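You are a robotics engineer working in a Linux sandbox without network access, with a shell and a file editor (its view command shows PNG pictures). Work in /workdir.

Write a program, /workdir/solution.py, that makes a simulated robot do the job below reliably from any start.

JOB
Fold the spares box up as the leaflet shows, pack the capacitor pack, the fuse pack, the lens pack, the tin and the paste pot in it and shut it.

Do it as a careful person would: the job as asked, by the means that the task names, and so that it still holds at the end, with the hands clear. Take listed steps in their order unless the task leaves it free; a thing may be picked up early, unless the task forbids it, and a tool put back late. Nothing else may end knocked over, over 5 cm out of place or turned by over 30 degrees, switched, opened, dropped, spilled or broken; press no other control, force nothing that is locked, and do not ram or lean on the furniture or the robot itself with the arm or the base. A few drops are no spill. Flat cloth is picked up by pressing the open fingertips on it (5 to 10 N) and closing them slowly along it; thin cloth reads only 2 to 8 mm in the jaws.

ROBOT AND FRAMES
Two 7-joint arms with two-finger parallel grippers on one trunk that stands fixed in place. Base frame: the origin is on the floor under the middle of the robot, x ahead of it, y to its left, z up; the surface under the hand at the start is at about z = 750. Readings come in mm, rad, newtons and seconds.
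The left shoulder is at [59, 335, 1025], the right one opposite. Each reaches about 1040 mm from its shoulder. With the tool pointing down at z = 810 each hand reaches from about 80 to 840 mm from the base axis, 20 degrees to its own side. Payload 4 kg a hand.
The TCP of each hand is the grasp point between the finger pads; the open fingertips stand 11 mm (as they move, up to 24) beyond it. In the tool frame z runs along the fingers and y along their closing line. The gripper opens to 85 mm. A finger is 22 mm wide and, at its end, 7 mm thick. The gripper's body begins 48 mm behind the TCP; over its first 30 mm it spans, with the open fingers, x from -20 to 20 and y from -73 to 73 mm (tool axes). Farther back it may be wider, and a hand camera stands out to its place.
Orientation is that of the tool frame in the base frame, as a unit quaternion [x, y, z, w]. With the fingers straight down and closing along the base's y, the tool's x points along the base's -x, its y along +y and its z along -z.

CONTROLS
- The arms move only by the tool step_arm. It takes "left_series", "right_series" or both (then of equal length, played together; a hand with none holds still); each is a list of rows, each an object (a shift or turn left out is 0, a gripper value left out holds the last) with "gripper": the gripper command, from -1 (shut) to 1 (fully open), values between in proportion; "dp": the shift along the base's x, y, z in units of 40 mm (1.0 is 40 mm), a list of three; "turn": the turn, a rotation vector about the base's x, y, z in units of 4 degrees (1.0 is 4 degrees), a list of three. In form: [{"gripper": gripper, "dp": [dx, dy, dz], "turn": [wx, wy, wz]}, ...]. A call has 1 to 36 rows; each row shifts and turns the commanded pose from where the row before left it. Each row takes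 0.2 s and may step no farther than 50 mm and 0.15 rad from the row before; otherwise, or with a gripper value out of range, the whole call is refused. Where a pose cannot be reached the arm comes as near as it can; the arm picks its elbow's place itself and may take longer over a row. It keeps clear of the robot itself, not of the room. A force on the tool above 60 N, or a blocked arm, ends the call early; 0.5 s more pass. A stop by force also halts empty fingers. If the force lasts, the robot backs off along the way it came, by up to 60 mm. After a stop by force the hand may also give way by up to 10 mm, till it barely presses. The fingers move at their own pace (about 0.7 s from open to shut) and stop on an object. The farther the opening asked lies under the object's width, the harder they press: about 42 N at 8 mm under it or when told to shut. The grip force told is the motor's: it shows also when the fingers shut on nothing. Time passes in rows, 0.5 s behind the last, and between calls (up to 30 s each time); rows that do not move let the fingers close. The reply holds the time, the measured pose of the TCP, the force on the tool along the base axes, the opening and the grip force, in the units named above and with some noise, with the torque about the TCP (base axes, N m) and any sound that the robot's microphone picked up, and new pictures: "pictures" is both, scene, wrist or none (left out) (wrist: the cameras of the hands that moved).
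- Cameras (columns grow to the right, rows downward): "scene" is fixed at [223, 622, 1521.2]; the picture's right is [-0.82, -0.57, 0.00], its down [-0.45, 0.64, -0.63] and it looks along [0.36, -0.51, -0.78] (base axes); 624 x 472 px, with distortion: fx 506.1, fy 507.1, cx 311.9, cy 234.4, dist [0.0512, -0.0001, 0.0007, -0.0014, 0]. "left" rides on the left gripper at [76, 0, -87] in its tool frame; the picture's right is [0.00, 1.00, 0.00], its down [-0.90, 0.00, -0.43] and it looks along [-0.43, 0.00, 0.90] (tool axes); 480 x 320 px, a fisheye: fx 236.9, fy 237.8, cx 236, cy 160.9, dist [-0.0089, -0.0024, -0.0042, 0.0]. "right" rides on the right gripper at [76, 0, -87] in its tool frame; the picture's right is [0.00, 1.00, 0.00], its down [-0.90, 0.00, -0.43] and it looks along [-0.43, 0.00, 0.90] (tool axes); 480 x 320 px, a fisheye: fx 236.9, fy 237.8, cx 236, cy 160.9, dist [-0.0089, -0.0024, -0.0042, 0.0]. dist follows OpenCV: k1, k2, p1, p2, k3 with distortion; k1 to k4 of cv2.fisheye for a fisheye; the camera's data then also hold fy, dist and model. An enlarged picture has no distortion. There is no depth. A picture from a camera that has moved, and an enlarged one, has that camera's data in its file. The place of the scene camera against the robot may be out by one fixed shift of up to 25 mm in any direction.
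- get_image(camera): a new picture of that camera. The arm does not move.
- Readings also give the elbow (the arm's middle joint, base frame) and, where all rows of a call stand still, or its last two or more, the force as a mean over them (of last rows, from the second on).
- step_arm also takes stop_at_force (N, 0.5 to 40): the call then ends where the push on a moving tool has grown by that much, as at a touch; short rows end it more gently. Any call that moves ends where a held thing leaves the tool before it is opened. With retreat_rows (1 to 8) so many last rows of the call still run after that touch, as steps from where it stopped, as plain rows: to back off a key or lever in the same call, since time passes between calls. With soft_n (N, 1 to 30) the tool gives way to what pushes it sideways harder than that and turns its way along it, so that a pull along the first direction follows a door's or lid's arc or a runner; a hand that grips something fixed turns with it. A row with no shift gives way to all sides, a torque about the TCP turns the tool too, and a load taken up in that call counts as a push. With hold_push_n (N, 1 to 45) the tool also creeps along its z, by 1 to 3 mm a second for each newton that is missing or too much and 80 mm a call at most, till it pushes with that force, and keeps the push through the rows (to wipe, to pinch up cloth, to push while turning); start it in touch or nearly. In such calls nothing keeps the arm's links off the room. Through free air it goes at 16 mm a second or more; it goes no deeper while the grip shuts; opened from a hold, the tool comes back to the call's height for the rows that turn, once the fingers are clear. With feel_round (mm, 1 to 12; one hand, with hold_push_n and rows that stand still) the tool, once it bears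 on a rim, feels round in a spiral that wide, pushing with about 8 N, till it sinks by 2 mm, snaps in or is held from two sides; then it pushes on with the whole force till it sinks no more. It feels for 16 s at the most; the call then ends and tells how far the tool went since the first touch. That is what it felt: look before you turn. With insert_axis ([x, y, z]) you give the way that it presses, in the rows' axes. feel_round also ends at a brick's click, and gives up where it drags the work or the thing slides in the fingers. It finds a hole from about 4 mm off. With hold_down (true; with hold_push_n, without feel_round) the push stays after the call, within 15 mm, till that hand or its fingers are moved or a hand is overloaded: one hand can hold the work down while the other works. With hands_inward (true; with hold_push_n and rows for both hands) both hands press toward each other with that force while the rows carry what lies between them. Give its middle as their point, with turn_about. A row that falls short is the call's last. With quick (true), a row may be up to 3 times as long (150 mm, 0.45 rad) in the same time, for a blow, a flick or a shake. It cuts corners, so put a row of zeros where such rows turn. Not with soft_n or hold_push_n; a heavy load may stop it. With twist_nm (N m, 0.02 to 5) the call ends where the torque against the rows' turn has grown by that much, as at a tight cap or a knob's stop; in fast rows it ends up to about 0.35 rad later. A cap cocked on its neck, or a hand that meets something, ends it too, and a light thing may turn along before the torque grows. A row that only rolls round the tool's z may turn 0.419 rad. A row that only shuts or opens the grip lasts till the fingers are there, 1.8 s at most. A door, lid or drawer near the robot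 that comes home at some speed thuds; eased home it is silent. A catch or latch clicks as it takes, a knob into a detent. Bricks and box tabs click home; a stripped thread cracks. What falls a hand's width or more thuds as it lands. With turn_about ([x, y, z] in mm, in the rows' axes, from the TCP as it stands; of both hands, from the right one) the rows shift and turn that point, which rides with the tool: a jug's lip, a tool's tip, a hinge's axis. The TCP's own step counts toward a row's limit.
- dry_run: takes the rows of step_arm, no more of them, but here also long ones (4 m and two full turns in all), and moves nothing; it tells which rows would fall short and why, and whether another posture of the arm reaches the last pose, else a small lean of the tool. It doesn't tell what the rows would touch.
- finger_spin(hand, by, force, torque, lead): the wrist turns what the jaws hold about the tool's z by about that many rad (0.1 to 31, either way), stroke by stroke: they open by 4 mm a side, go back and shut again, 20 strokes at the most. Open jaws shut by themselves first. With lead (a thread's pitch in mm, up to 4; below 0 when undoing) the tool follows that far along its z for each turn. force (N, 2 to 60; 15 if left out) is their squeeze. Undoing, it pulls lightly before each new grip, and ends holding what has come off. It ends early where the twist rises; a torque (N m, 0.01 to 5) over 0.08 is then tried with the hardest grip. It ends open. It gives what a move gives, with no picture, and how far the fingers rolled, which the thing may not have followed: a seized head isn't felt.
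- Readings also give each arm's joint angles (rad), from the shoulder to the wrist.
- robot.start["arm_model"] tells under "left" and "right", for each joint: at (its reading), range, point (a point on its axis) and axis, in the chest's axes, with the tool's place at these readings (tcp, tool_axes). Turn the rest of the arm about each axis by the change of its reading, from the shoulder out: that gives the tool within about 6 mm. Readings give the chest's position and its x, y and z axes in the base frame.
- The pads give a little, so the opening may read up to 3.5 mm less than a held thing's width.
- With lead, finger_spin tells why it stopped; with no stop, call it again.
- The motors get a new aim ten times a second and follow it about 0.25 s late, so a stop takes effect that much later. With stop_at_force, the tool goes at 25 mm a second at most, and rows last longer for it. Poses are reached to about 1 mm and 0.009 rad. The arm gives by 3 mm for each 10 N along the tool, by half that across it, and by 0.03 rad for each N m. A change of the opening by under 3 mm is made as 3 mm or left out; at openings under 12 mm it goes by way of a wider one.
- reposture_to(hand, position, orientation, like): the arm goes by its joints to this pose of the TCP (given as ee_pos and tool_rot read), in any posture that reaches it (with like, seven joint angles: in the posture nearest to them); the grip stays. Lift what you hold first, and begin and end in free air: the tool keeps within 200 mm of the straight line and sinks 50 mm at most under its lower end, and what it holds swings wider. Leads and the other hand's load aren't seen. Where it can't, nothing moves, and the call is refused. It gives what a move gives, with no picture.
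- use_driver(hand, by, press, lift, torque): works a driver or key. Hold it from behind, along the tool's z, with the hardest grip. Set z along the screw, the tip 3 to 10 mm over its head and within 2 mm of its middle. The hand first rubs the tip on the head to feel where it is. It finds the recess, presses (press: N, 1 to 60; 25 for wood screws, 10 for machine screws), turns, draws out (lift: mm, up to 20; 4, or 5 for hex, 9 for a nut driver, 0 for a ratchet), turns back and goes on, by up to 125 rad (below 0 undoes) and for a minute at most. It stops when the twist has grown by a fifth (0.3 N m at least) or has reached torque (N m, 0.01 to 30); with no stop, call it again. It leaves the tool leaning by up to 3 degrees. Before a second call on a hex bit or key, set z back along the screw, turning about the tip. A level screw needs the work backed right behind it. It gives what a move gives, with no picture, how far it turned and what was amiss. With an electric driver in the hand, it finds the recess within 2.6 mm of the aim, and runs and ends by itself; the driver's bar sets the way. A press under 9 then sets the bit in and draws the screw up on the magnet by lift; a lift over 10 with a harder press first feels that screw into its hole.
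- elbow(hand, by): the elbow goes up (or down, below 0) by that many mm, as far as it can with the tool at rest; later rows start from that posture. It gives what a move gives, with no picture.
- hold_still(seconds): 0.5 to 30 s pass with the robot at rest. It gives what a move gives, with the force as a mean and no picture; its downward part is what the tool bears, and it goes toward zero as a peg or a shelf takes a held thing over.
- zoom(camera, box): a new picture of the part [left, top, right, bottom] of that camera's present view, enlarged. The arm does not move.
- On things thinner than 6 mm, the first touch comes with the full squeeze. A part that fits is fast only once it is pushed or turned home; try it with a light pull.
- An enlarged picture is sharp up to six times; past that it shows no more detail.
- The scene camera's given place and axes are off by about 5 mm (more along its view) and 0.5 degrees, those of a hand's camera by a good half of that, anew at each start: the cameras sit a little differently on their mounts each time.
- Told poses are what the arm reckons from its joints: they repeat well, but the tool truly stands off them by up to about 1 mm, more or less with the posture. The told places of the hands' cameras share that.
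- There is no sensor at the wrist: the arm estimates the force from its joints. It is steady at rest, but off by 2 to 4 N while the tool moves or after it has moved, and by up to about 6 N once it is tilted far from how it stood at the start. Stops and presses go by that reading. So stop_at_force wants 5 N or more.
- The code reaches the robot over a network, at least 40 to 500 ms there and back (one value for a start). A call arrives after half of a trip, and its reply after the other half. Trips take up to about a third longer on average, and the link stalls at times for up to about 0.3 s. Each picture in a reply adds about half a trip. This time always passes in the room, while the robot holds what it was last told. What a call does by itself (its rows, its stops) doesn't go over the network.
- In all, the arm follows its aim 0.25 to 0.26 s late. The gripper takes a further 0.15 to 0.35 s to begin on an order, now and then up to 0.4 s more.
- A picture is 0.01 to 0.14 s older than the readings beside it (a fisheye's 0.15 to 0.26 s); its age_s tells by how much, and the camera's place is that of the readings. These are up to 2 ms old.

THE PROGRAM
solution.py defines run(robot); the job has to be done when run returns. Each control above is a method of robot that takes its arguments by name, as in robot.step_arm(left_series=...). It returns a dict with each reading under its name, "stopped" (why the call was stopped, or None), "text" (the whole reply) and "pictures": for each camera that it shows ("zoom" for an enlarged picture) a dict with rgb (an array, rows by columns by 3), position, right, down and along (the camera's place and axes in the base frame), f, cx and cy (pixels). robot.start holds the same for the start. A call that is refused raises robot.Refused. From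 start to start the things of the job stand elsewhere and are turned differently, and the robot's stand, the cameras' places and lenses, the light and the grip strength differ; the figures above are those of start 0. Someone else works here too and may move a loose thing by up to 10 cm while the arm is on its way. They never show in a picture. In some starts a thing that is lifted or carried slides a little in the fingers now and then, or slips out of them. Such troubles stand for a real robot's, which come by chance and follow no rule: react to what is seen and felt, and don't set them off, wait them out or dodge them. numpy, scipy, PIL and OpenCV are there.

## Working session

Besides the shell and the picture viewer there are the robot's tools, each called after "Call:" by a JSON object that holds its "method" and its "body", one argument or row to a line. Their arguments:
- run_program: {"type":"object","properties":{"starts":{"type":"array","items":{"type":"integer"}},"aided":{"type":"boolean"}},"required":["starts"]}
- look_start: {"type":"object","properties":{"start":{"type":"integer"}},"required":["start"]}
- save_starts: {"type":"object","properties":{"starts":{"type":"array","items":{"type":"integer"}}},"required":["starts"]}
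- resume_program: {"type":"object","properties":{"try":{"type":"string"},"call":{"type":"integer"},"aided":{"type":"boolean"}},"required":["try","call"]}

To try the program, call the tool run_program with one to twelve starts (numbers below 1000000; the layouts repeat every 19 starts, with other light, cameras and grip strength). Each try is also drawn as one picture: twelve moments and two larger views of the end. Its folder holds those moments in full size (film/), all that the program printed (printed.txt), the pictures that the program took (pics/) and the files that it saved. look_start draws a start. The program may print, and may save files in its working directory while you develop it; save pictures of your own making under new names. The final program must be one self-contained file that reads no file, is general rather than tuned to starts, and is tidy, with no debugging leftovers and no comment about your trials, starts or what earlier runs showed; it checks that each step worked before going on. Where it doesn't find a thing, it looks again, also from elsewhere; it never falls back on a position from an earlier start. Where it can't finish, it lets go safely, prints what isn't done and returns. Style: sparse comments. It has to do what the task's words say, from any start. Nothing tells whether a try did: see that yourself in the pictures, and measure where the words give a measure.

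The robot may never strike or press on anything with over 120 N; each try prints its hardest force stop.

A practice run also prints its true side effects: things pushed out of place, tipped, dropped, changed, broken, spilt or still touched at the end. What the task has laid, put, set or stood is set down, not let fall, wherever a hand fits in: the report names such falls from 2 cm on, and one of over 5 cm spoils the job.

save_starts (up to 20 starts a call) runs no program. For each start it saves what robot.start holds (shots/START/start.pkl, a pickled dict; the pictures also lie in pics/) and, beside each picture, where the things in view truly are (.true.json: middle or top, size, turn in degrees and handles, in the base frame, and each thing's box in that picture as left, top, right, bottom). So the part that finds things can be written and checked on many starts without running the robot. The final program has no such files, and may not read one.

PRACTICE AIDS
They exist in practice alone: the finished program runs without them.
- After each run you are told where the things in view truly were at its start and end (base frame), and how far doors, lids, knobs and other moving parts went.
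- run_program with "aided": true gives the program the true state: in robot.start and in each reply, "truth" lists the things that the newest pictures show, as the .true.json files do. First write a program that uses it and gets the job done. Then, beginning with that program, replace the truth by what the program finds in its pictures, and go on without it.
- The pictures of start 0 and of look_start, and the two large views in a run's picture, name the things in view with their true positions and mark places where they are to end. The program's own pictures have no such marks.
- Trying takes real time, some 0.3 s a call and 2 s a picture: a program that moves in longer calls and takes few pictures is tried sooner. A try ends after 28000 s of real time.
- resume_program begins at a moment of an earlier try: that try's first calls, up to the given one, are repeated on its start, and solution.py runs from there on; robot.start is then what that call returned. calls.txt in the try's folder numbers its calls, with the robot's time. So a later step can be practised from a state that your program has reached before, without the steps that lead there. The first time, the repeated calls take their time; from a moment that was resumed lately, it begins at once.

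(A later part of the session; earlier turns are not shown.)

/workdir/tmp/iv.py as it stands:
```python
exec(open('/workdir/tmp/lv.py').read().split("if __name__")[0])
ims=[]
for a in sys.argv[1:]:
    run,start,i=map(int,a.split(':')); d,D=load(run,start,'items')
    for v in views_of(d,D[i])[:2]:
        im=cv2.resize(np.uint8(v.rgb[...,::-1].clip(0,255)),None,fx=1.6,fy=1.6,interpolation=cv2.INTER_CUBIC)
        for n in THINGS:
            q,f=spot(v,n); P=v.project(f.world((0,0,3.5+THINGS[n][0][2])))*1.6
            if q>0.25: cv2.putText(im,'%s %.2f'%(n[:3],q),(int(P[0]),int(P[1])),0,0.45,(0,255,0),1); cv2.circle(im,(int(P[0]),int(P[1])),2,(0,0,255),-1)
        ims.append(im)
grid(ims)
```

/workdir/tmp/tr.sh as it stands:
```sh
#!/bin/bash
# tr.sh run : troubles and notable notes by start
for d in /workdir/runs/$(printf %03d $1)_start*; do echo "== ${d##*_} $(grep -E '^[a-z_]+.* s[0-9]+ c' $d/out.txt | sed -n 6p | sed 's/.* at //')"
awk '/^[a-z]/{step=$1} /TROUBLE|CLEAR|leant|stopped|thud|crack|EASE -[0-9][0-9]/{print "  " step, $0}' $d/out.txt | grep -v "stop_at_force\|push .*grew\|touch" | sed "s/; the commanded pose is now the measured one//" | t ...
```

Call:
{"method": "run_program", "body": {
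  "starts": [4,7,6,29,14,15,17,18],
  "aided": true
}}

```text
start 4: the program ran to its end; ended at 730 s after 405 calls; force stops 0; side effects: none; picture: runs/048_start4/film.png
truly, at the start (base frame, mm): spares box middle [565.0, 217.0, 752.0], turned -49.0 degrees; capacitor pack middle [625.0, -63.0, 767.0], turned -16.0 degrees; spares box inside top [566.0, 219.0, 753.0], turned -49.0 degrees; fuse pack middle [555.0, -221.0, 764.0], turned -9.0 degrees; lens pack middle [635.0, -153.0, 765.0], turned -18.0 degrees; tin middle [570.0, -137.0, 764.0], turned -7.0 degrees; paste pot middle [622.0, -237.0, 766.0], turned -7.0 degrees; spares box front wall middle [494.0, 156.0, 752.0], turned to -0.0 degrees (shut 90.0, open 0.0); spares box wall top middle [474.0, 139.0, 752.0], turned to 0.0 degrees (shut 90.0, open 0.0); spares box inner wall middle [455.0, 122.0, 752.0], turned to 0.0 degrees (shut 90.0, open 0.0); spares box right front ear middle [573.0, 60.0, 752.0], turned to -0.0 degrees (shut 90.0, open 0.0); spares box right side middle [646.0, 123.0, 752.0], turned to -0.0 degrees (shut 90.0, open 0.0); spares box left front ear middle [411.0, 248.0, 752.0], turned to 0.0 degrees (shut 90.0, open 0.0); spares box left side middle [484.0, 311.0, 752.0], turned to 0.0 degrees (shut 90.0, open 0.0); spares box back wall middle [636.0, 279.0, 752.0], turned to 0.0 degrees (shut 90.0, open 0.0); spares box right back ear middle [717.0, 185.0, 752.0], turned to 0.0 degrees (shut 90.0, open 0.0)
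truly, at the end (base frame, mm): spares box inside top [496.0, 80.0, 753.0], turned -24.0 degrees; black parts tray middle [623.0, -189.0, 755.0], turned -17.0 degrees; spares box left lid wing middle [409.0, 122.0, 780.0], turned to 90.5 degrees (shut 90.0, open 0.0); spares box left side middle [403.0, 120.0, 774.0], turned to 89.5 degrees (shut 90.0, open 0.0); spares box wall top middle [467.0, 16.0, 797.0], turned to 86.5 degrees (shut 90.0, open 0.0)
truly, parts that move: spares box front wall turns from 90 (shut) to 0 (open) degrees: -0 at the start, -0 to 90.6 on the way, 89.4 at the end; spares box wall top turns from 90 (shut) to 0 (open) degrees: 0 at the start, 0 to 99.2 on the way, 86.5 at the end; spares box inner wall turns from 90 (shut) to 0 (open) degrees: 0 at the start, 0 to 108.8 on the way, 94.1 at the end; spares box right front ear turns from 90 (shut) to 0 (open) degrees: -0 at the start, -71.2 to 157.8 on the way, 89.6 at the end; spares box right side turns from 90 (shut) to 0 (open) degrees: -0 at the start, -0 to 158.5 on the way, 90.3 at the end; spares box left front ear turns from 90 (shut) to 0 (open) degrees: 0 at the start, -63.1 to 156.9 on the way, 89.6 at the end; spares box left side turns from 90 (shut) to 0 (open) degrees: 0 at the start, 0 to 155.9 on the way, 89.5 at the end; spares box back wall turns from 90 (shut) to 0 (open) degrees: 0 at the start, -0.5 to 90.6 on the way, 87.1 at the end

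start 7: the program ran to its end; ended at 635 s after 396 calls; force stops 0; side effects: none; picture: runs/048_start7/film.png
truly, at the start (base frame, mm): spares box middle [541.0, 219.0, 752.0], turned -67.0 degrees; capacitor pack middle [548.0, -220.0, 767.0], turned 122.0 degrees; spares box inside top [542.0, 220.0, 753.0], turned -67.0 degrees; fuse pack middle [705.0, -146.0, 764.0], turned 129.0 degrees; lens pack middle [600.0, -145.0, 765.0], turned 120.0 degrees; tin middle [639.0, -200.0, 764.0], turned 131.0 degrees; paste pot middle [665.0, -90.0, 766.0], turned 131.0 degrees; spares box right side middle [588.0, 104.0, 752.0], turned to 0.0 degrees (shut 90.0, open 0.0); spares box right front ear middle [499.0, 67.0, 752.0], turned to -0.0 degrees (shut 90.0, open 0.0); spares box front wall middle [454.0, 183.0, 752.0], turned to -0.0 degrees (shut 90.0, open 0.0); black parts tray middle [618.0, -170.0, 755.0], turned 125.0 degrees; spares box wall top middle [430.0, 173.0, 752.0], turned to 0.0 degrees (shut 90.0, open 0.0); spares box inner wall middle [406.0, 163.0, 752.0], turned to 0.0 degrees (shut 90.0, open 0.0); spares box right back ear middle [675.0, 141.0, 752.0], turned to 0.0 degrees (shut 90.0, open 0.0); spares box back wall middle [628.0, 255.0, 752.0], turned to 0.0 degrees (shut 90.0, open 0.0); spares box left side middle [493.0, 334.0, 752.0], turned to 0.0 degrees (shut 90.0, open 0.0)
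truly, at the end (base frame, mm): spares box middle [478.0, 80.0, 752.0], turned -16.0 degrees; spares box inside top [479.0, 82.0, 753.0], turned -16.0 degrees; black parts tray middle [618.0, -170.0, 755.0], turned 125.0 degrees; spares box back wall middle [498.0, 150.0, 774.0], turned to 87.2 degrees (shut 90.0, open 0.0); spares box wall top middle [460.0, 14.0, 797.0], turned to 90.8 degrees (shut 90.0, open 0.0)
truly, parts that move: spares box right side turns from 90 (shut) to 0 (open) degrees: 0 at the start, 0 to 160 on the way, 89.2 at the end; spares box right front ear turns from 90 (shut) to 0 (open) degrees: -0 at the start, -76.2 to 158.9 on the way, 89.6 at the end; spares box front wall turns from 90 (shut) to 0 (open) degrees: -0 at the start, -0 to 90.6 on the way, 89.4 at the end; spares box wall top turns from 90 (shut) to 0 (open) degrees: 0 at the start, 0 to 99.2 on the way, 90.8 at the end; spares box inner wall turns from 90 (shut) to 0 (open) degrees: 0 at the start, 0 to 108.9 on the way, 89.8 at the end; spares box right back ear turns from 90 (shut) to 0 (open) degrees: 0 at the start, -76.1 to 159.3 on the way, 89.3 at the end; spares box back wall turns from 90 (shut) to 0 (open) degrees: 0 at the start, -0.3 to 90.6 on the way, 87.2 at the end; spares box left side turns from 90 (shut) to 0 (open) degrees: 0 at the start, 0 to 159.4 on the way, 89.9 at the end

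start 6: the program ran to its end; ended at 702 s after 402 calls; force stops 0; side effects: none; picture: runs/048_start6/film.png
truly, at the start (base frame, mm): spares box middle [476.0, 196.0, 752.0], turned -31.0 degrees; capacitor pack middle [591.0, -153.0, 767.0], turned -105.0 degrees; spares box inside top [477.0, 197.0, 753.0], turned -31.0 degrees; fuse pack middle [431.0, -89.0, 764.0], turned -98.0 degrees; lens pack middle [502.0, -166.0, 765.0], turned -107.0 degrees; tin middle [515.0, -101.0, 764.0], turned -96.0 degrees; paste pot middle [417.0, -156.0, 766.0], turned -96.0 degrees; spares box back wall middle [526.0, 276.0, 752.0], turned to -0.0 degrees (shut 90.0, open 0.0); black parts tray middle [508.0, -136.0, 755.0], turned -102.0 degrees; spares box right side middle [582.0, 131.0, 752.0], turned to -0.0 degrees (shut 90.0, open 0.0); spares box front wall middle [427.0, 116.0, 752.0], turned to -0.0 degrees (shut 90.0, open 0.0); spares box left side middle [370.0, 261.0, 752.0], turned to 0.0 degrees (shut 90.0, open 0.0); spares box right back ear middle [631.0, 211.0, 752.0], turned to 0.0 degrees (shut 90.0, open 0.0); spares box left back ear middle [420.0, 341.0, 752.0], turned to 0.0 degrees (shut 90.0, open 0.0); spares box wall top middle [414.0, 94.0, 752.0], turned to 0.0 degrees (shut 90.0, open 0.0); spares box lid middle [572.0, 352.0, 752.0], turned to -0.0 degrees (shut 90.0, open 0.0)
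truly, at the end (base frame, mm): spares box middle [459.0, 155.0, 752.0], turned -41.0 degrees; spares box inside top [460.0, 156.0, 753.0], turned -41.0 degrees; spares box left lid wing middle [389.0, 221.0, 780.0], turned to 92.3 degrees (shut 90.0, open 0.0); spares box left side middle [382.0, 221.0, 774.0], turned to 90.2 degrees (shut 90.0, open 0.0); black parts tray middle [508.0, -136.0, 755.0], turned -102.0 degrees; spares box back wall middle [507.0, 210.0, 774.0], turned to 87.1 degrees (shut 90.0, open 0.0); spares box lid middle [464.0, 160.0, 797.0], turned to 92.6 degrees (shut 90.0, open 0.0); yellow cloth middle [704.0, 522.0, 772.0], its own corners [[594.0, 491.0, 751.0], [718.0, 485.0, 751.0], [748.0, 602.0, 751.0], [675.0, 468.0, 772.0]], 18% lying open
truly, parts that move: spares box back wall turns from 90 (shut) to 0 (open) degrees: -0 at the start, -0.2 to 90.6 on the way, 87.1 at the end; spares box right side turns from 90 (shut) to 0 (open) degrees: -0 at the start, -0 to 159.2 on the way, 89.7 at the end; spares box front wall turns from 90 (shut) to 0 (open) degrees: -0 at the start, -0 to 90.6 on the way, 89.4 at the end; spares box left side turns from 90 (shut) to 0 (open) degrees: 0 at the start, 0 to 157.5 on the way, 90.2 at the end; spares box right back ear turns from 90 (shut) to 0 (open) degrees: 0 at the start, -73.7 to 159.9 on the way, 89.4 at the end; spares box left back ear turns from 90 (shut) to 0 (open) degrees: 0 at the start, -68.3 to 162.2 on the way, 89.4 at the end; spares box wall top turns from 90 (shut) to 0 (open) degrees: 0 at the start, 0 to 98.7 on the way, 93.2 at the end; spares box lid turns from 90 (shut) to 0 (open) degrees: -0 at the start, -0.1 to 92.7 on the way, 92.6 at the end

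start 29: the program ran to its end; ended at 717 s after 394 calls; force stops 0; side effects: none; picture: runs/048_start29/film.png
truly, at the start (base frame, mm): spares box middle [509.0, 153.0, 752.0], turned -91.0 degrees; capacitor pack middle [701.0, -226.0, 767.0], turned -133.0 degrees; spares box inside top [511.0, 153.0, 753.0], turned -91.0 degrees; fuse pack middle [591.0, -93.0, 764.0], turned -126.0 degrees; lens pack middle [616.0, -195.0, 765.0], turned -135.0 degrees; tin middle [659.0, -144.0, 764.0], turned -124.0 degrees; paste pot middle [546.0, -145.0, 766.0], turned -124.0 degrees; spares box front wall middle [415.0, 155.0, 752.0], turned to -0.0 degrees (shut 90.0, open 0.0); spares box wall top middle [389.0, 155.0, 752.0], turned to -0.0 degrees (shut 90.0, open 0.0); spares box inner wall middle [364.0, 155.0, 752.0], turned to -0.0 degrees (shut 90.0, open 0.0); spares box right front ear middle [411.0, 31.0, 752.0], turned to -0.0 degrees (shut 90.0, open 0.0); black parts tray middle [636.0, -171.0, 755.0], turned -130.0 degrees; spares box right side middle [508.0, 29.0, 752.0], turned to 0.0 degrees (shut 90.0, open 0.0); spares box left front ear middle [414.0, 279.0, 752.0], turned to -0.0 degrees (shut 90.0, open 0.0); spares box left side middle [511.0, 277.0, 752.0], turned to 0.0 degrees (shut 90.0, open 0.0); spares box back wall middle [604.0, 152.0, 752.0], turned to -0.0 degrees (shut 90.0, open 0.0)
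truly, at the end (base frame, mm): spares box inside top [501.0, 120.0, 753.0], turned -10.0 degrees; spares box back wall middle [514.0, 190.0, 774.0], turned to 87.2 degrees (shut 90.0, open 0.0); black parts tray middle [638.0, -175.0, 755.0], turned -130.0 degrees; spares box left lid wing middle [406.0, 141.0, 779.0], turned to 90.9 degrees (shut 90.0, open 0.0); spares box left side middle [401.0, 137.0, 774.0], turned to 90.1 degrees (shut 90.0, open 0.0); spares box lid middle [502.0, 126.0, 796.0], turned to 93.2 degrees (shut 90.0, open 0.0)
truly, parts that move: spares box front wall turns from 90 (shut) to 0 (open) degrees: -0 at the start, -0 to 90.6 on the way, 89.4 at the end; spares box wall top turns from 90 (shut) to 0 (open) degrees: -0 at the start, -0 to 99.2 on the way, 89.1 at the end; spares box inner wall turns from 90 (shut) to 0 (open) degrees: -0 at the start, -0 to 108.9 on the way, 91.4 at the end; spares box right front ear turns from 90 (shut) to 0 (open) degrees: -0 at the start, -73.9 to 155.4 on the way, 89.6 at the end; spares box right side turns from 90 (shut) to 0 (open) degrees: 0 at the start, 0 to 159.3 on the way, 90.8 at the end; spares box left front ear turns from 90 (shut) to 0 (open) degrees: -0 at the start, -73.4 to 159.2 on the way, 89.6 at the end; spares box left side turns from 90 (shut) to 0 (open) degrees: 0 at the start, 0 to 159.1 on the way, 90.1 at the end; spares box back wall turns from 90 (shut) to 0 (open) degrees: -0 at the start, -0.3 to 90.6 on the way, 87.2 at the end

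start 14: the program ran to its end; ended at 730 s after 429 calls; force stops 0; side effects: none; picture: runs/048_start14/film.png
truly, at the start (base frame, mm): spares box middle [571.0, 53.0, 752.0], turned -42.0 degrees; capacitor pack middle [595.0, -361.0, 767.0], turned -159.0 degrees; spares box inside top [572.0, 54.0, 753.0], turned -42.0 degrees; fuse pack middle [553.0, -194.0, 764.0], turned -152.0 degrees; lens pack middle [532.0, -297.0, 765.0], turned -161.0 degrees; tin middle [593.0, -269.0, 764.0], turned -150.0 degrees; paste pot middle [491.0, -222.0, 766.0], turned -150.0 degrees; spares box left front ear middle [414.0, 65.0, 752.0], turned to 0.0 degrees (shut 90.0, open 0.0); spares box left side middle [479.0, 137.0, 752.0], turned to 0.0 degrees (shut 90.0, open 0.0); spares box front wall middle [507.0, -17.0, 752.0], turned to -0.0 degrees (shut 90.0, open 0.0); spares box wall top middle [490.0, -36.0, 752.0], turned to 0.0 degrees (shut 90.0, open 0.0); black parts tray middle [560.0, -284.0, 755.0], turned -156.0 degrees; spares box inner wall middle [473.0, -55.0, 752.0], turned to 0.0 degrees (shut 90.0, open 0.0); spares box left back ear middle [542.0, 206.0, 752.0], turned to 0.0 degrees (shut 90.0, open 0.0); spares box back wall middle [634.0, 123.0, 752.0], turned to 0.0 degrees (shut 90.0, open 0.0); spares box right front ear middle [597.0, -102.0, 752.0], turned to -0.0 degrees (shut 90.0, open 0.0)
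truly, at the end (base frame, mm): spares box middle [478.0, 66.0, 752.0], turned -5.0 degrees; capacitor pack middle [450.0, 100.0, 766.0], turned -95.0 degrees; spares box inside top [478.0, 68.0, 753.0], turned -5.0 degrees; fuse pack middle [553.0, -194.0, 764.0], turned -152.0 degrees; lens pack middle [532.0, -297.0, 765.0], turned -161.0 degrees; tin middle [593.0, -269.0, 764.0], turned -150.0 degrees; paste pot middle [491.0, -222.0, 766.0], turned -150.0 degrees; spares box lid flap middle [498.0, 297.0, 855.0], turned to 50.0 degrees (shut 90.0, open 0.0); spares box left lid wing middle [397.0, 238.0, 821.0], turned to 93.5 degrees (shut 90.0, open 0.0); black parts tray middle [560.0, -284.0, 755.0], turned -156.0 degrees; spares box lid middle [493.0, 236.0, 804.0], turned to 2.8 degrees (shut 90.0, open 0.0); spares box right lid wing middle [589.0, 221.0, 821.0], turned to 90.3 degrees (shut 90.0, open 0.0); spares box left back ear middle [408.0, 144.0, 774.0], turned to 82.3 degrees (shut 90.0, open 0.0); spares box wall top middle [472.0, -2.0, 797.0], turned to 90.8 degrees (shut 90.0, open 0.0); spares box back wall middle [486.0, 158.0, 762.0], turned to 26.6 degrees (shut 90.0, open 0.0); spares box left front ear middle [399.0, 5.0, 774.0], turned to 89.6 degrees (shut 90.0, open 0.0)
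truly, parts that move: spares box left front ear turns from 90 (shut) to 0 (open) degrees: 0 at the start, -70.9 to 159.5 on the way, 89.6 at the end; spares box left side turns from 90 (shut) to 0 (open) degrees: 0 at the start, 0 to 158.4 on the way, 89.2 at the end; spares box front wall turns from 90 (shut) to 0 (open) degrees: -0 at the start, -0 to 90.6 on the way, 89.4 at the end; spares box wall top turns from 90 (shut) to 0 (open) degrees: 0 at the start, 0 to 99 on the way, 90.8 at the end; spares box inner wall turns from 90 (shut) to 0 (open) degrees: 0 at the start, 0 to 109.3 on the way, 88.3 at the end; spares box left back ear turns from 90 (shut) to 0 (open) degrees: 0 at the start, -70.9 to 158.7 on the way, 82.3 at the end; spares box back wall turns from 90 (shut) to 0 (open) degrees: 0 at the start, -0.4 to 76.6 on the way, 26.6 at the end; spares box right front ear turns from 90 (shut) to 0 (open) degrees: -0 at the start, -73.6 to 159.5 on the way, 89.6 at the end
Stopped: the fuse pack is not to be seen. Not done: packing the fuse pack, packing the lens pack, packing the tin, packing the paste pot, checking the packing, shutting the lid

start 15: the program ran to its end; ended at 813 s after 445 calls; force stops 0; side effects: none; picture: runs/048_start15/film.png
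truly, at the start (base frame, mm): spares box middle [499.0, 174.0, 752.0], turned -70.0 degrees; capacitor pack middle [608.0, -70.0, 767.0], turned -59.0 degrees; spares box inside top [501.0, 174.0, 753.0], turned -70.0 degrees; fuse pack middle [450.0, -140.0, 764.0], turned -52.0 degrees; lens pack middle [555.0, -143.0, 765.0], turned -61.0 degrees; tin middle [518.0, -88.0, 764.0], turned -50.0 degrees; paste pot middle [489.0, -197.0, 766.0], turned -50.0 degrees; spares box left side middle [456.0, 290.0, 752.0], turned to -0.0 degrees (shut 90.0, open 0.0); spares box back wall middle [588.0, 207.0, 752.0], turned to 0.0 degrees (shut 90.0, open 0.0); spares box left back ear middle [544.0, 323.0, 752.0], turned to 0.0 degrees (shut 90.0, open 0.0); spares box front wall middle [411.0, 141.0, 752.0], turned to -0.0 degrees (shut 90.0, open 0.0); spares box left front ear middle [365.0, 256.0, 752.0], turned to -0.0 degrees (shut 90.0, open 0.0); spares box wall top middle [387.0, 132.0, 752.0], turned to 0.0 degrees (shut 90.0, open 0.0); black parts tray middle [538.0, -118.0, 755.0], turned -56.0 degrees; spares box inner wall middle [363.0, 123.0, 752.0], turned to 0.0 degrees (shut 90.0, open 0.0); spares box right side middle [543.0, 58.0, 752.0], turned to 0.0 degrees (shut 90.0, open 0.0)
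truly, at the end (base frame, mm): spares box inside top [450.0, 141.0, 753.0], turned -16.0 degrees; spares box left back ear middle [395.0, 227.0, 774.0], turned to 89.3 degrees (shut 90.0, open 0.0); yellow cloth middle [654.0, 572.0, 772.0], its own corners [[544.0, 541.0, 751.0], [667.0, 536.0, 751.0], [698.0, 653.0, 751.0], [625.0, 518.0, 772.0]], 18% lying open; spares box back wall middle [470.0, 209.0, 774.0], turned to 87.1 degrees (shut 90.0, open 0.0); black parts tray middle [538.0, -118.0, 755.0], turned -56.0 degrees; spares box left lid wing middle [358.0, 171.0, 780.0], turned to 91.5 degrees (shut 90.0, open 0.0); spares box left side middle [352.0, 168.0, 774.0], turned to 89.6 degrees (shut 90.0, open 0.0); spares box lid middle [451.0, 146.0, 797.0], turned to 92.5 degrees (shut 90.0, open 0.0)
truly, parts that move: spares box left side turns from 90 (shut) to 0 (open) degrees: -0 at the start, -0 to 158.7 on the way, 89.6 at the end; spares box back wall turns from 90 (shut) to 0 (open) degrees: 0 at the start, 0 to 90.6 on the way, 87.1 at the end; spares box left back ear turns from 90 (shut) to 0 (open) degrees: 0 at the start, -72.2 to 160.2 on the way, 89.3 at the end; spares box front wall turns from 90 (shut) to 0 (open) degrees: -0 at the start, -0 to 90.6 on the way, 89.3 at the end; spares box left front ear turns from 90 (shut) to 0 (open) degrees: -0 at the start, -72.3 to 160.7 on the way, 89.6 at the end; spares box wall top turns from 90 (shut) to 0 (open) degrees: 0 at the start, 0 to 99.1 on the way, 87 at the end; spares box inner wall turns from 90 (shut) to 0 (open) degrees: 0 at the start, 0 to 108 on the way, 92.2 at the end; spares box right side turns from 90 (shut) to 0 (open) degrees: 0 at the start, 0 to 159 on the way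, 91.2 at the end

start 17: the program ran to its end; ended at 797 s after 400 calls; force stops 0; side effects: none; picture: runs/048_start17/film.png
truly, at the start (base frame, mm): spares box middle [582.0, 21.0, 752.0], turned -68.0 degrees; capacitor pack middle [538.0, -246.0, 767.0], turned 87.0 degrees; spares box inside top [583.0, 22.0, 753.0], turned -68.0 degrees; fuse pack middle [708.0, -276.0, 764.0], turned 94.0 degrees; lens pack middle [623.0, -215.0, 765.0], turned 85.0 degrees; tin middle [623.0, -282.0, 764.0], turned 96.0 degrees; paste pot middle [708.0, -207.0, 766.0], turned 96.0 degrees; spares box left side middle [535.0, 136.0, 752.0], turned to -0.0 degrees (shut 90.0, open 0.0); spares box left front ear middle [445.0, 99.0, 752.0], turned to -0.0 degrees (shut 90.0, open 0.0); spares box left back ear middle [622.0, 171.0, 752.0], turned to 0.0 degrees (shut 90.0, open 0.0); spares box front wall middle [494.0, -14.0, 752.0], turned to -0.0 degrees (shut 90.0, open 0.0); spares box back wall middle [669.0, 57.0, 752.0], turned to 0.0 degrees (shut 90.0, open 0.0); spares box wall top middle [470.0, -24.0, 752.0], turned to 0.0 degrees (shut 90.0, open 0.0); spares box inner wall middle [447.0, -34.0, 752.0], turned to 0.0 degrees (shut 90.0, open 0.0); spares box left lid wing middle [711.0, 197.0, 752.0], turned to 0.0 degrees (shut 90.0, open 0.0); spares box lid middle [751.0, 90.0, 752.0], turned to -0.0 degrees (shut 90.0, open 0.0)
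truly, at the end (base frame, mm): spares box inside top [480.0, 66.0, 753.0], turned -5.0 degrees; black parts tray middle [623.0, -246.0, 755.0], turned 90.0 degrees; spares box wall top middle [473.0, -3.0, 796.0], turned to 93.2 degrees (shut 90.0, open 0.0); spares box front wall middle [473.0, -7.0, 774.0], turned to 89.4 degrees (shut 90.0, open 0.0); spares box back wall middle [487.0, 137.0, 774.0], turned to 87.3 degrees (shut 90.0, open 0.0); spares box inner wall middle [474.0, 0.0, 774.0], turned to 85.9 degrees (shut 90.0, open 0.0)
truly, parts that move: spares box left side turns from 90 (shut) to 0 (open) degrees: -0 at the start, -0 to 158.3 on the way, 90.3 at the end; spares box left front ear turns from 90 (shut) to 0 (open) degrees: -0 at the start, -70.8 to 151.1 on the way, 89.6 at the end; spares box left back ear turns from 90 (shut) to 0 (open) degrees: 0 at the start, -70.7 to 161.2 on the way, 89.4 at the end; spares box front wall turns from 90 (shut) to 0 (open) degrees: -0 at the start, -0 to 90.6 on the way, 89.4 at the end; spares box back wall turns from 90 (shut) to 0 (open) degrees: 0 at the start, -0.2 to 90.6 on the way, 87.3 at the end; spares box wall top turns from 90 (shut) to 0 (open) degrees: 0 at the start, 0 to 99.2 on the way, 93.2 at the end; spares box inner wall turns from 90 (shut) to 0 (open) degrees: 0 at the start, 0 to 108.6 on the way, 85.9 at the end; spares box left lid wing turns from 90 (shut) to 0 (open) degrees: 0 at the start, 0 to 158.9 on the way, 93 at the end

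start 18: the program ran to its end; ended at 729 s after 401 calls; force stops 0; side effects: none; picture: runs/048_start18/film.png
truly, at the start (base frame, mm): spares box middle [534.0, 122.0, 752.0], turned 28.0 degrees; capacitor pack middle [502.0, -171.0, 767.0], turned 12.0 degrees; spares box inside top [533.0, 123.0, 753.0], turned 28.0 degrees; fuse pack middle [516.0, -343.0, 764.0], turned 19.0 degrees; lens pack middle [554.0, -245.0, 765.0], turned 10.0 degrees; tin middle [489.0, -262.0, 764.0], turned 21.0 degrees; paste pot middle [583.0, -325.0, 766.0], turned 21.0 degrees; spares box left side middle [424.0, 64.0, 752.0], turned to -0.0 degrees (shut 90.0, open 0.0); spares box left front ear middle [469.0, -21.0, 752.0], turned to -0.0 degrees (shut 90.0, open 0.0); spares box left back ear middle [381.0, 147.0, 752.0], turned to 0.0 degrees (shut 90.0, open 0.0); spares box front wall middle [578.0, 38.0, 752.0], turned to -0.0 degrees (shut 90.0, open 0.0); spares box back wall middle [490.0, 205.0, 752.0], turned to -0.0 degrees (shut 90.0, open 0.0); spares box wall top middle [590.0, 15.0, 752.0], turned to 0.0 degrees (shut 90.0, open 0.0); spares box inner wall middle [602.0, -7.0, 752.0], turned to 0.0 degrees (shut 90.0, open 0.0); spares box left lid wing middle [347.0, 234.0, 752.0], turned to 0.0 degrees (shut 90.0, open 0.0); spares box lid middle [449.0, 284.0, 752.0], turned to -0.0 degrees (shut 90.0, open 0.0)
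truly, at the end (base frame, mm): spares box inside top [474.0, 86.0, 753.0], turned -11.0 degrees; black parts tray middle [524.0, -253.0, 755.0], turned 15.0 degrees; yellow cloth middle [704.0, 472.0, 772.0], its own corners [[594.0, 441.0, 751.0], [717.0, 436.0, 751.0], [748.0, 553.0, 751.0], [675.0, 418.0, 772.0]], 18% lying open; spares box back wall middle [487.0, 156.0, 774.0], turned to 87.2 degrees (shut 90.0, open 0.0); spares box wall top middle [460.0, 17.0, 797.0], turned to 90.2 degrees (shut 90.0, open 0.0)
truly, parts that move: spares box left side turns from 90 (shut) to 0 (open) degrees: -0 at the start, -0 to 157.6 on the way, 90.2 at the end; spares box left front ear turns from 90 (shut) to 0 (open) degrees: -0 at the start, -68.4 to 158.1 on the way, 89.6 at the end; spares box left back ear turns from 90 (shut) to 0 (open) degrees: 0 at the start, -68.4 to 162.2 on the way, 89.4 at the end; spares box front wall turns from 90 (shut) to 0 (open) degrees: -0 at the start, -0 to 90.6 on the way, 89.4 at the end; spares box back wall turns from 90 (shut) to 0 (open) degrees: -0 at the start, -0.2 to 90.6 on the way, 87.2 at the end; spares box wall top turns from 90 (shut) to 0 (open) degrees: 0 at the start, 0 to 99.1 on the way, 90.2 at the end; spares box inner wall turns from 90 (shut) to 0 (open) degrees: 0 at the start, 0 to 108.7 on the way, 90.4 at the end; spares box left lid wing turns from 90 (shut) to 0 (open) degrees: 0 at the start, 0 to 158 on the way, 91.8 at the end
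```

```bash
cd /workdir; cp solution.py runs/sol_048.py; tmp/tr.sh 48 150 5; grep " i[0-9]* c" runs/048_start14/out.txt | head -8;  python3 tmp/iv.py 48:14:0 48:14:1 48:14:2; python3 -c "
import cv2; a=cv2.imread('/workdir/tmp/a.png'); cv2.imwrite('/workdir/tmp/a.png',a[:1024])"
```

```text
== start14 [475.  65.] -5
 new EASE -13 right at 4 of 5 find_box 822
 pack['fuse TROUBLE c311: the fuse pack is not to be seen
 pack['fuse TROUBLE c349: the fuse pack is not to be seen
 pack['fuse TROUBLE c387: the fuse pack is not to be seen
 pack['fuse TROUBLE c426: the fuse pack is not to be seen
== start15 [444. 138.] -16
 fold_tuck['flap'] TROUBLE c262: it did not stay folded
== start17 [476.  64.] -5
== start18 [470.  84.] -10
 new EASE -12 right at 4 of 5 find_box 822
== start29 [496. 116.] -9
 new EASE -25 right at 4 of 5 find_box 822
 new EASE -10 right at 2 of 5 find_box 822
== start4 [491.  76.] -24
 new EASE -14 right at 4 of 5 find_box 822
== start6 [456. 154.] -40
== start7 [474.  80.] -15
   i0 c271 cap 0.77 -2,0 | fus 0.38 -1,3 | len 0.82 -2,1 | tin 1.02 -2,1 | pas 0.74 -2,1
   i1 c275 cap 0.80 1,0 | fus 0.32 1,-2 | len 0.73 -0,1 | tin 0.95 0,1 | pas 0.65 -1,1
   i2 c290 cap 0.67 0,3 | fus 0.28  | len 0.00  | tin 0.12  | pas 0.08 
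   i3 c297 cap 0.00  | fus 0.38 -1,3 | len 0.83 -1,1 | tin 1.01 -0,2 | pas 0.74 -2,-0
   i4 c304 cap 0.52 0,0 | fus 0.27  | len 0.00  | tin 0.17  | pas 0.15 
   i5 c311 cap 0.00  | fus 0.27  | len 0.81 -1,1 | tin 1.02 -1,-0 | pas 0.85 -1,-1
   i6 c336 cap 0.00  | fus 0.39 -1,3 | len 0.81 -1,1 | tin 1.01 -0,1 | pas 0.67 -2,-1
   i7 c343 cap 0.53 0,-0 | fus 0.28  | len 0.00  | tin 0.15  | pas 0.11 
```

View /workdir/tmp/a.png

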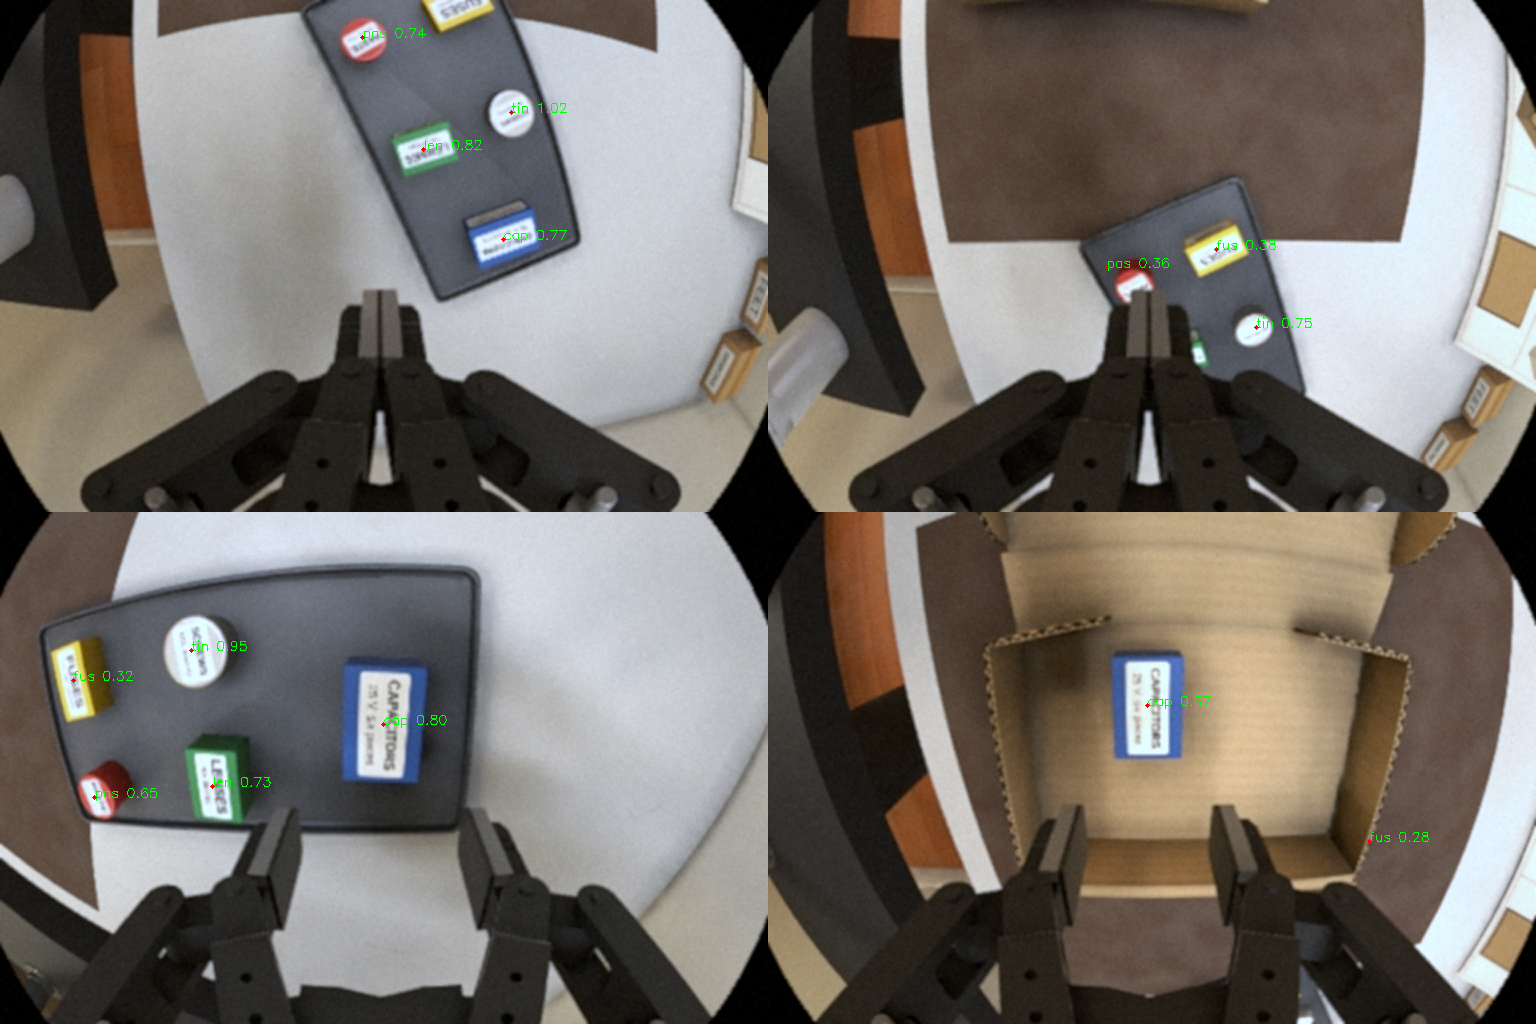

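```bash
cd /workdir && wc -l src/*.py && cat src/things.py
```

```text
   322 src/core.py
   237 src/core_old.py
   252 src/core_v2.py
   124 src/dev.py
    43 src/dev_old.py
   246 src/fold.py
   118 src/fold_old.py
   457 src/job.py
   110 src/lib0.py
   102 src/lib1.py
    62 src/ops.py
    54 src/plan.py
   318 src/see.py
   286 src/see_v2.py
    67 src/things.py
  2798 total


# ---------------------------------------------------------------- the things to pack

# name: width, length and height; its place in the box; the hue and least strength of its colour, in the plane of tints
THINGS = {
    'capacitor pack': ((34, 52, 26), (-32, 31), (-127, 0.24)),
    'fuse pack': ((26, 42, 20), (-53, -27), (78, 0.45)),
    'lens pack': ((28, 40, 22), (0, -27), (150, 0.15)),
    'tin': ((34, 34, 20), (34, 31), None),
    'paste pot': ((30, 30, 24), (53, -27), (5, 0.3)),
}
UNDER_THINGS = 3.5
STEP = 1.5
PATCH = STEP * (np.arange(-25, 26)[:, None] + 1j * np.arange(-25, 26))


def is_round(name):
    return THINGS[name][0][0] == THINGS[name][0][1]


def outside(name, offsets):
    """How far points lie outside a thing; they are complex numbers in its own frame, whose x runs along it."""
    width, length, _ = THINGS[name][0]
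    if is_round(name):
        return np.abs(offsets) - width / 2
    return np.maximum(np.abs(offsets.real) - length / 2, np.abs(offsets.imag) - width / 2)


def mean_over(image, weights):
    return fftconvolve(image, weights / np.abs(weights).sum(), 'same').real


def frame_scores(name, tint):
    """By bearing, how well each place shows the coloured frame that the label leaves of the thing's top."""
    (width, length, _), _, (hue, strength) = THINGS[name]
    colour = ramp(np.abs(wrap(np.angle(tint, deg=True) - hue)), 38, 22) * ramp(np.abs(tint), strength, strength + 0.25)
    scores = {}
    for yaw in range(0, 180, 12 if is_round(name) else 6):
        own = PATCH * np.exp(-1j * np.radians(yaw))
        beyond = outside(name, own)
        label = np.maximum(np.abs(own.real) - 0.4 * length, np.abs(own.imag) - 0.27 * width)
        parts = ((1, ramp(beyond, 0.5, -1) * ramp(label, 0.5, 2.5)), (-0.8, ramp(label, 0, -1)), (-0.4, ramp(beyond, 1, 2.5) * ramp(beyond, 7, 5)))
        scores[yaw] = fftconvolve(colour, sum(weight * part / part.sum() for weight, part in parts), 'same')
    return scores


def ring_scores(name, tint, light):
    """How well the edges round each place form a ring of the thing's size about something colourless."""
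    level = np.log(light + 10)
    slope = np.gradient(level, axis=0) + 1j * np.gradient(level, axis=1)
    ring = np.exp(-(outside(name, PATCH) / 1.5) ** 2 - 2j * np.angle(PATCH))
    colourless = mean_over(np.abs(tint), np.abs(outside(name, PATCH) + 5) < 2) < 0.3
    return {0: colourless * (1.5 * mean_over(slope ** 2 / (np.abs(slope) ** 2 + 0.025 ** 2), ring) - 0.45)}


def spot(view, name):
    """How well the thing is seen, from 0 to 1, and its frame."""
    span = np.arange(-300, 300, STEP)
    grid = np.stack(np.meshgrid(view.position[0] + span, view.position[1] + span, TABLE + UNDER_THINGS + THINGS[name][0][2], indexing='ij'), axis=-1)[:, :, 0]
    pixels = view.project(grid)
    tint = sample(view.red, pixels) + 1j * sample(view.yellow, pixels)
    scores = frame_scores(name, tint) if THINGS[name][2] else ring_scores(name, tint, sample(view.light, pixels))
    seen = mean_over(sample(view.clear, pixels), outside(name, PATCH) < 2) > 0.85
    yaw = max(scores, key=lambda yaw: (scores[yaw] * seen).max())
    best = np.unravel_index((scores[yaw] * seen).argmax(), seen.shape)
    return scores[yaw][best] * seen[best], Frame(*grid[best][:2], yaw)
```

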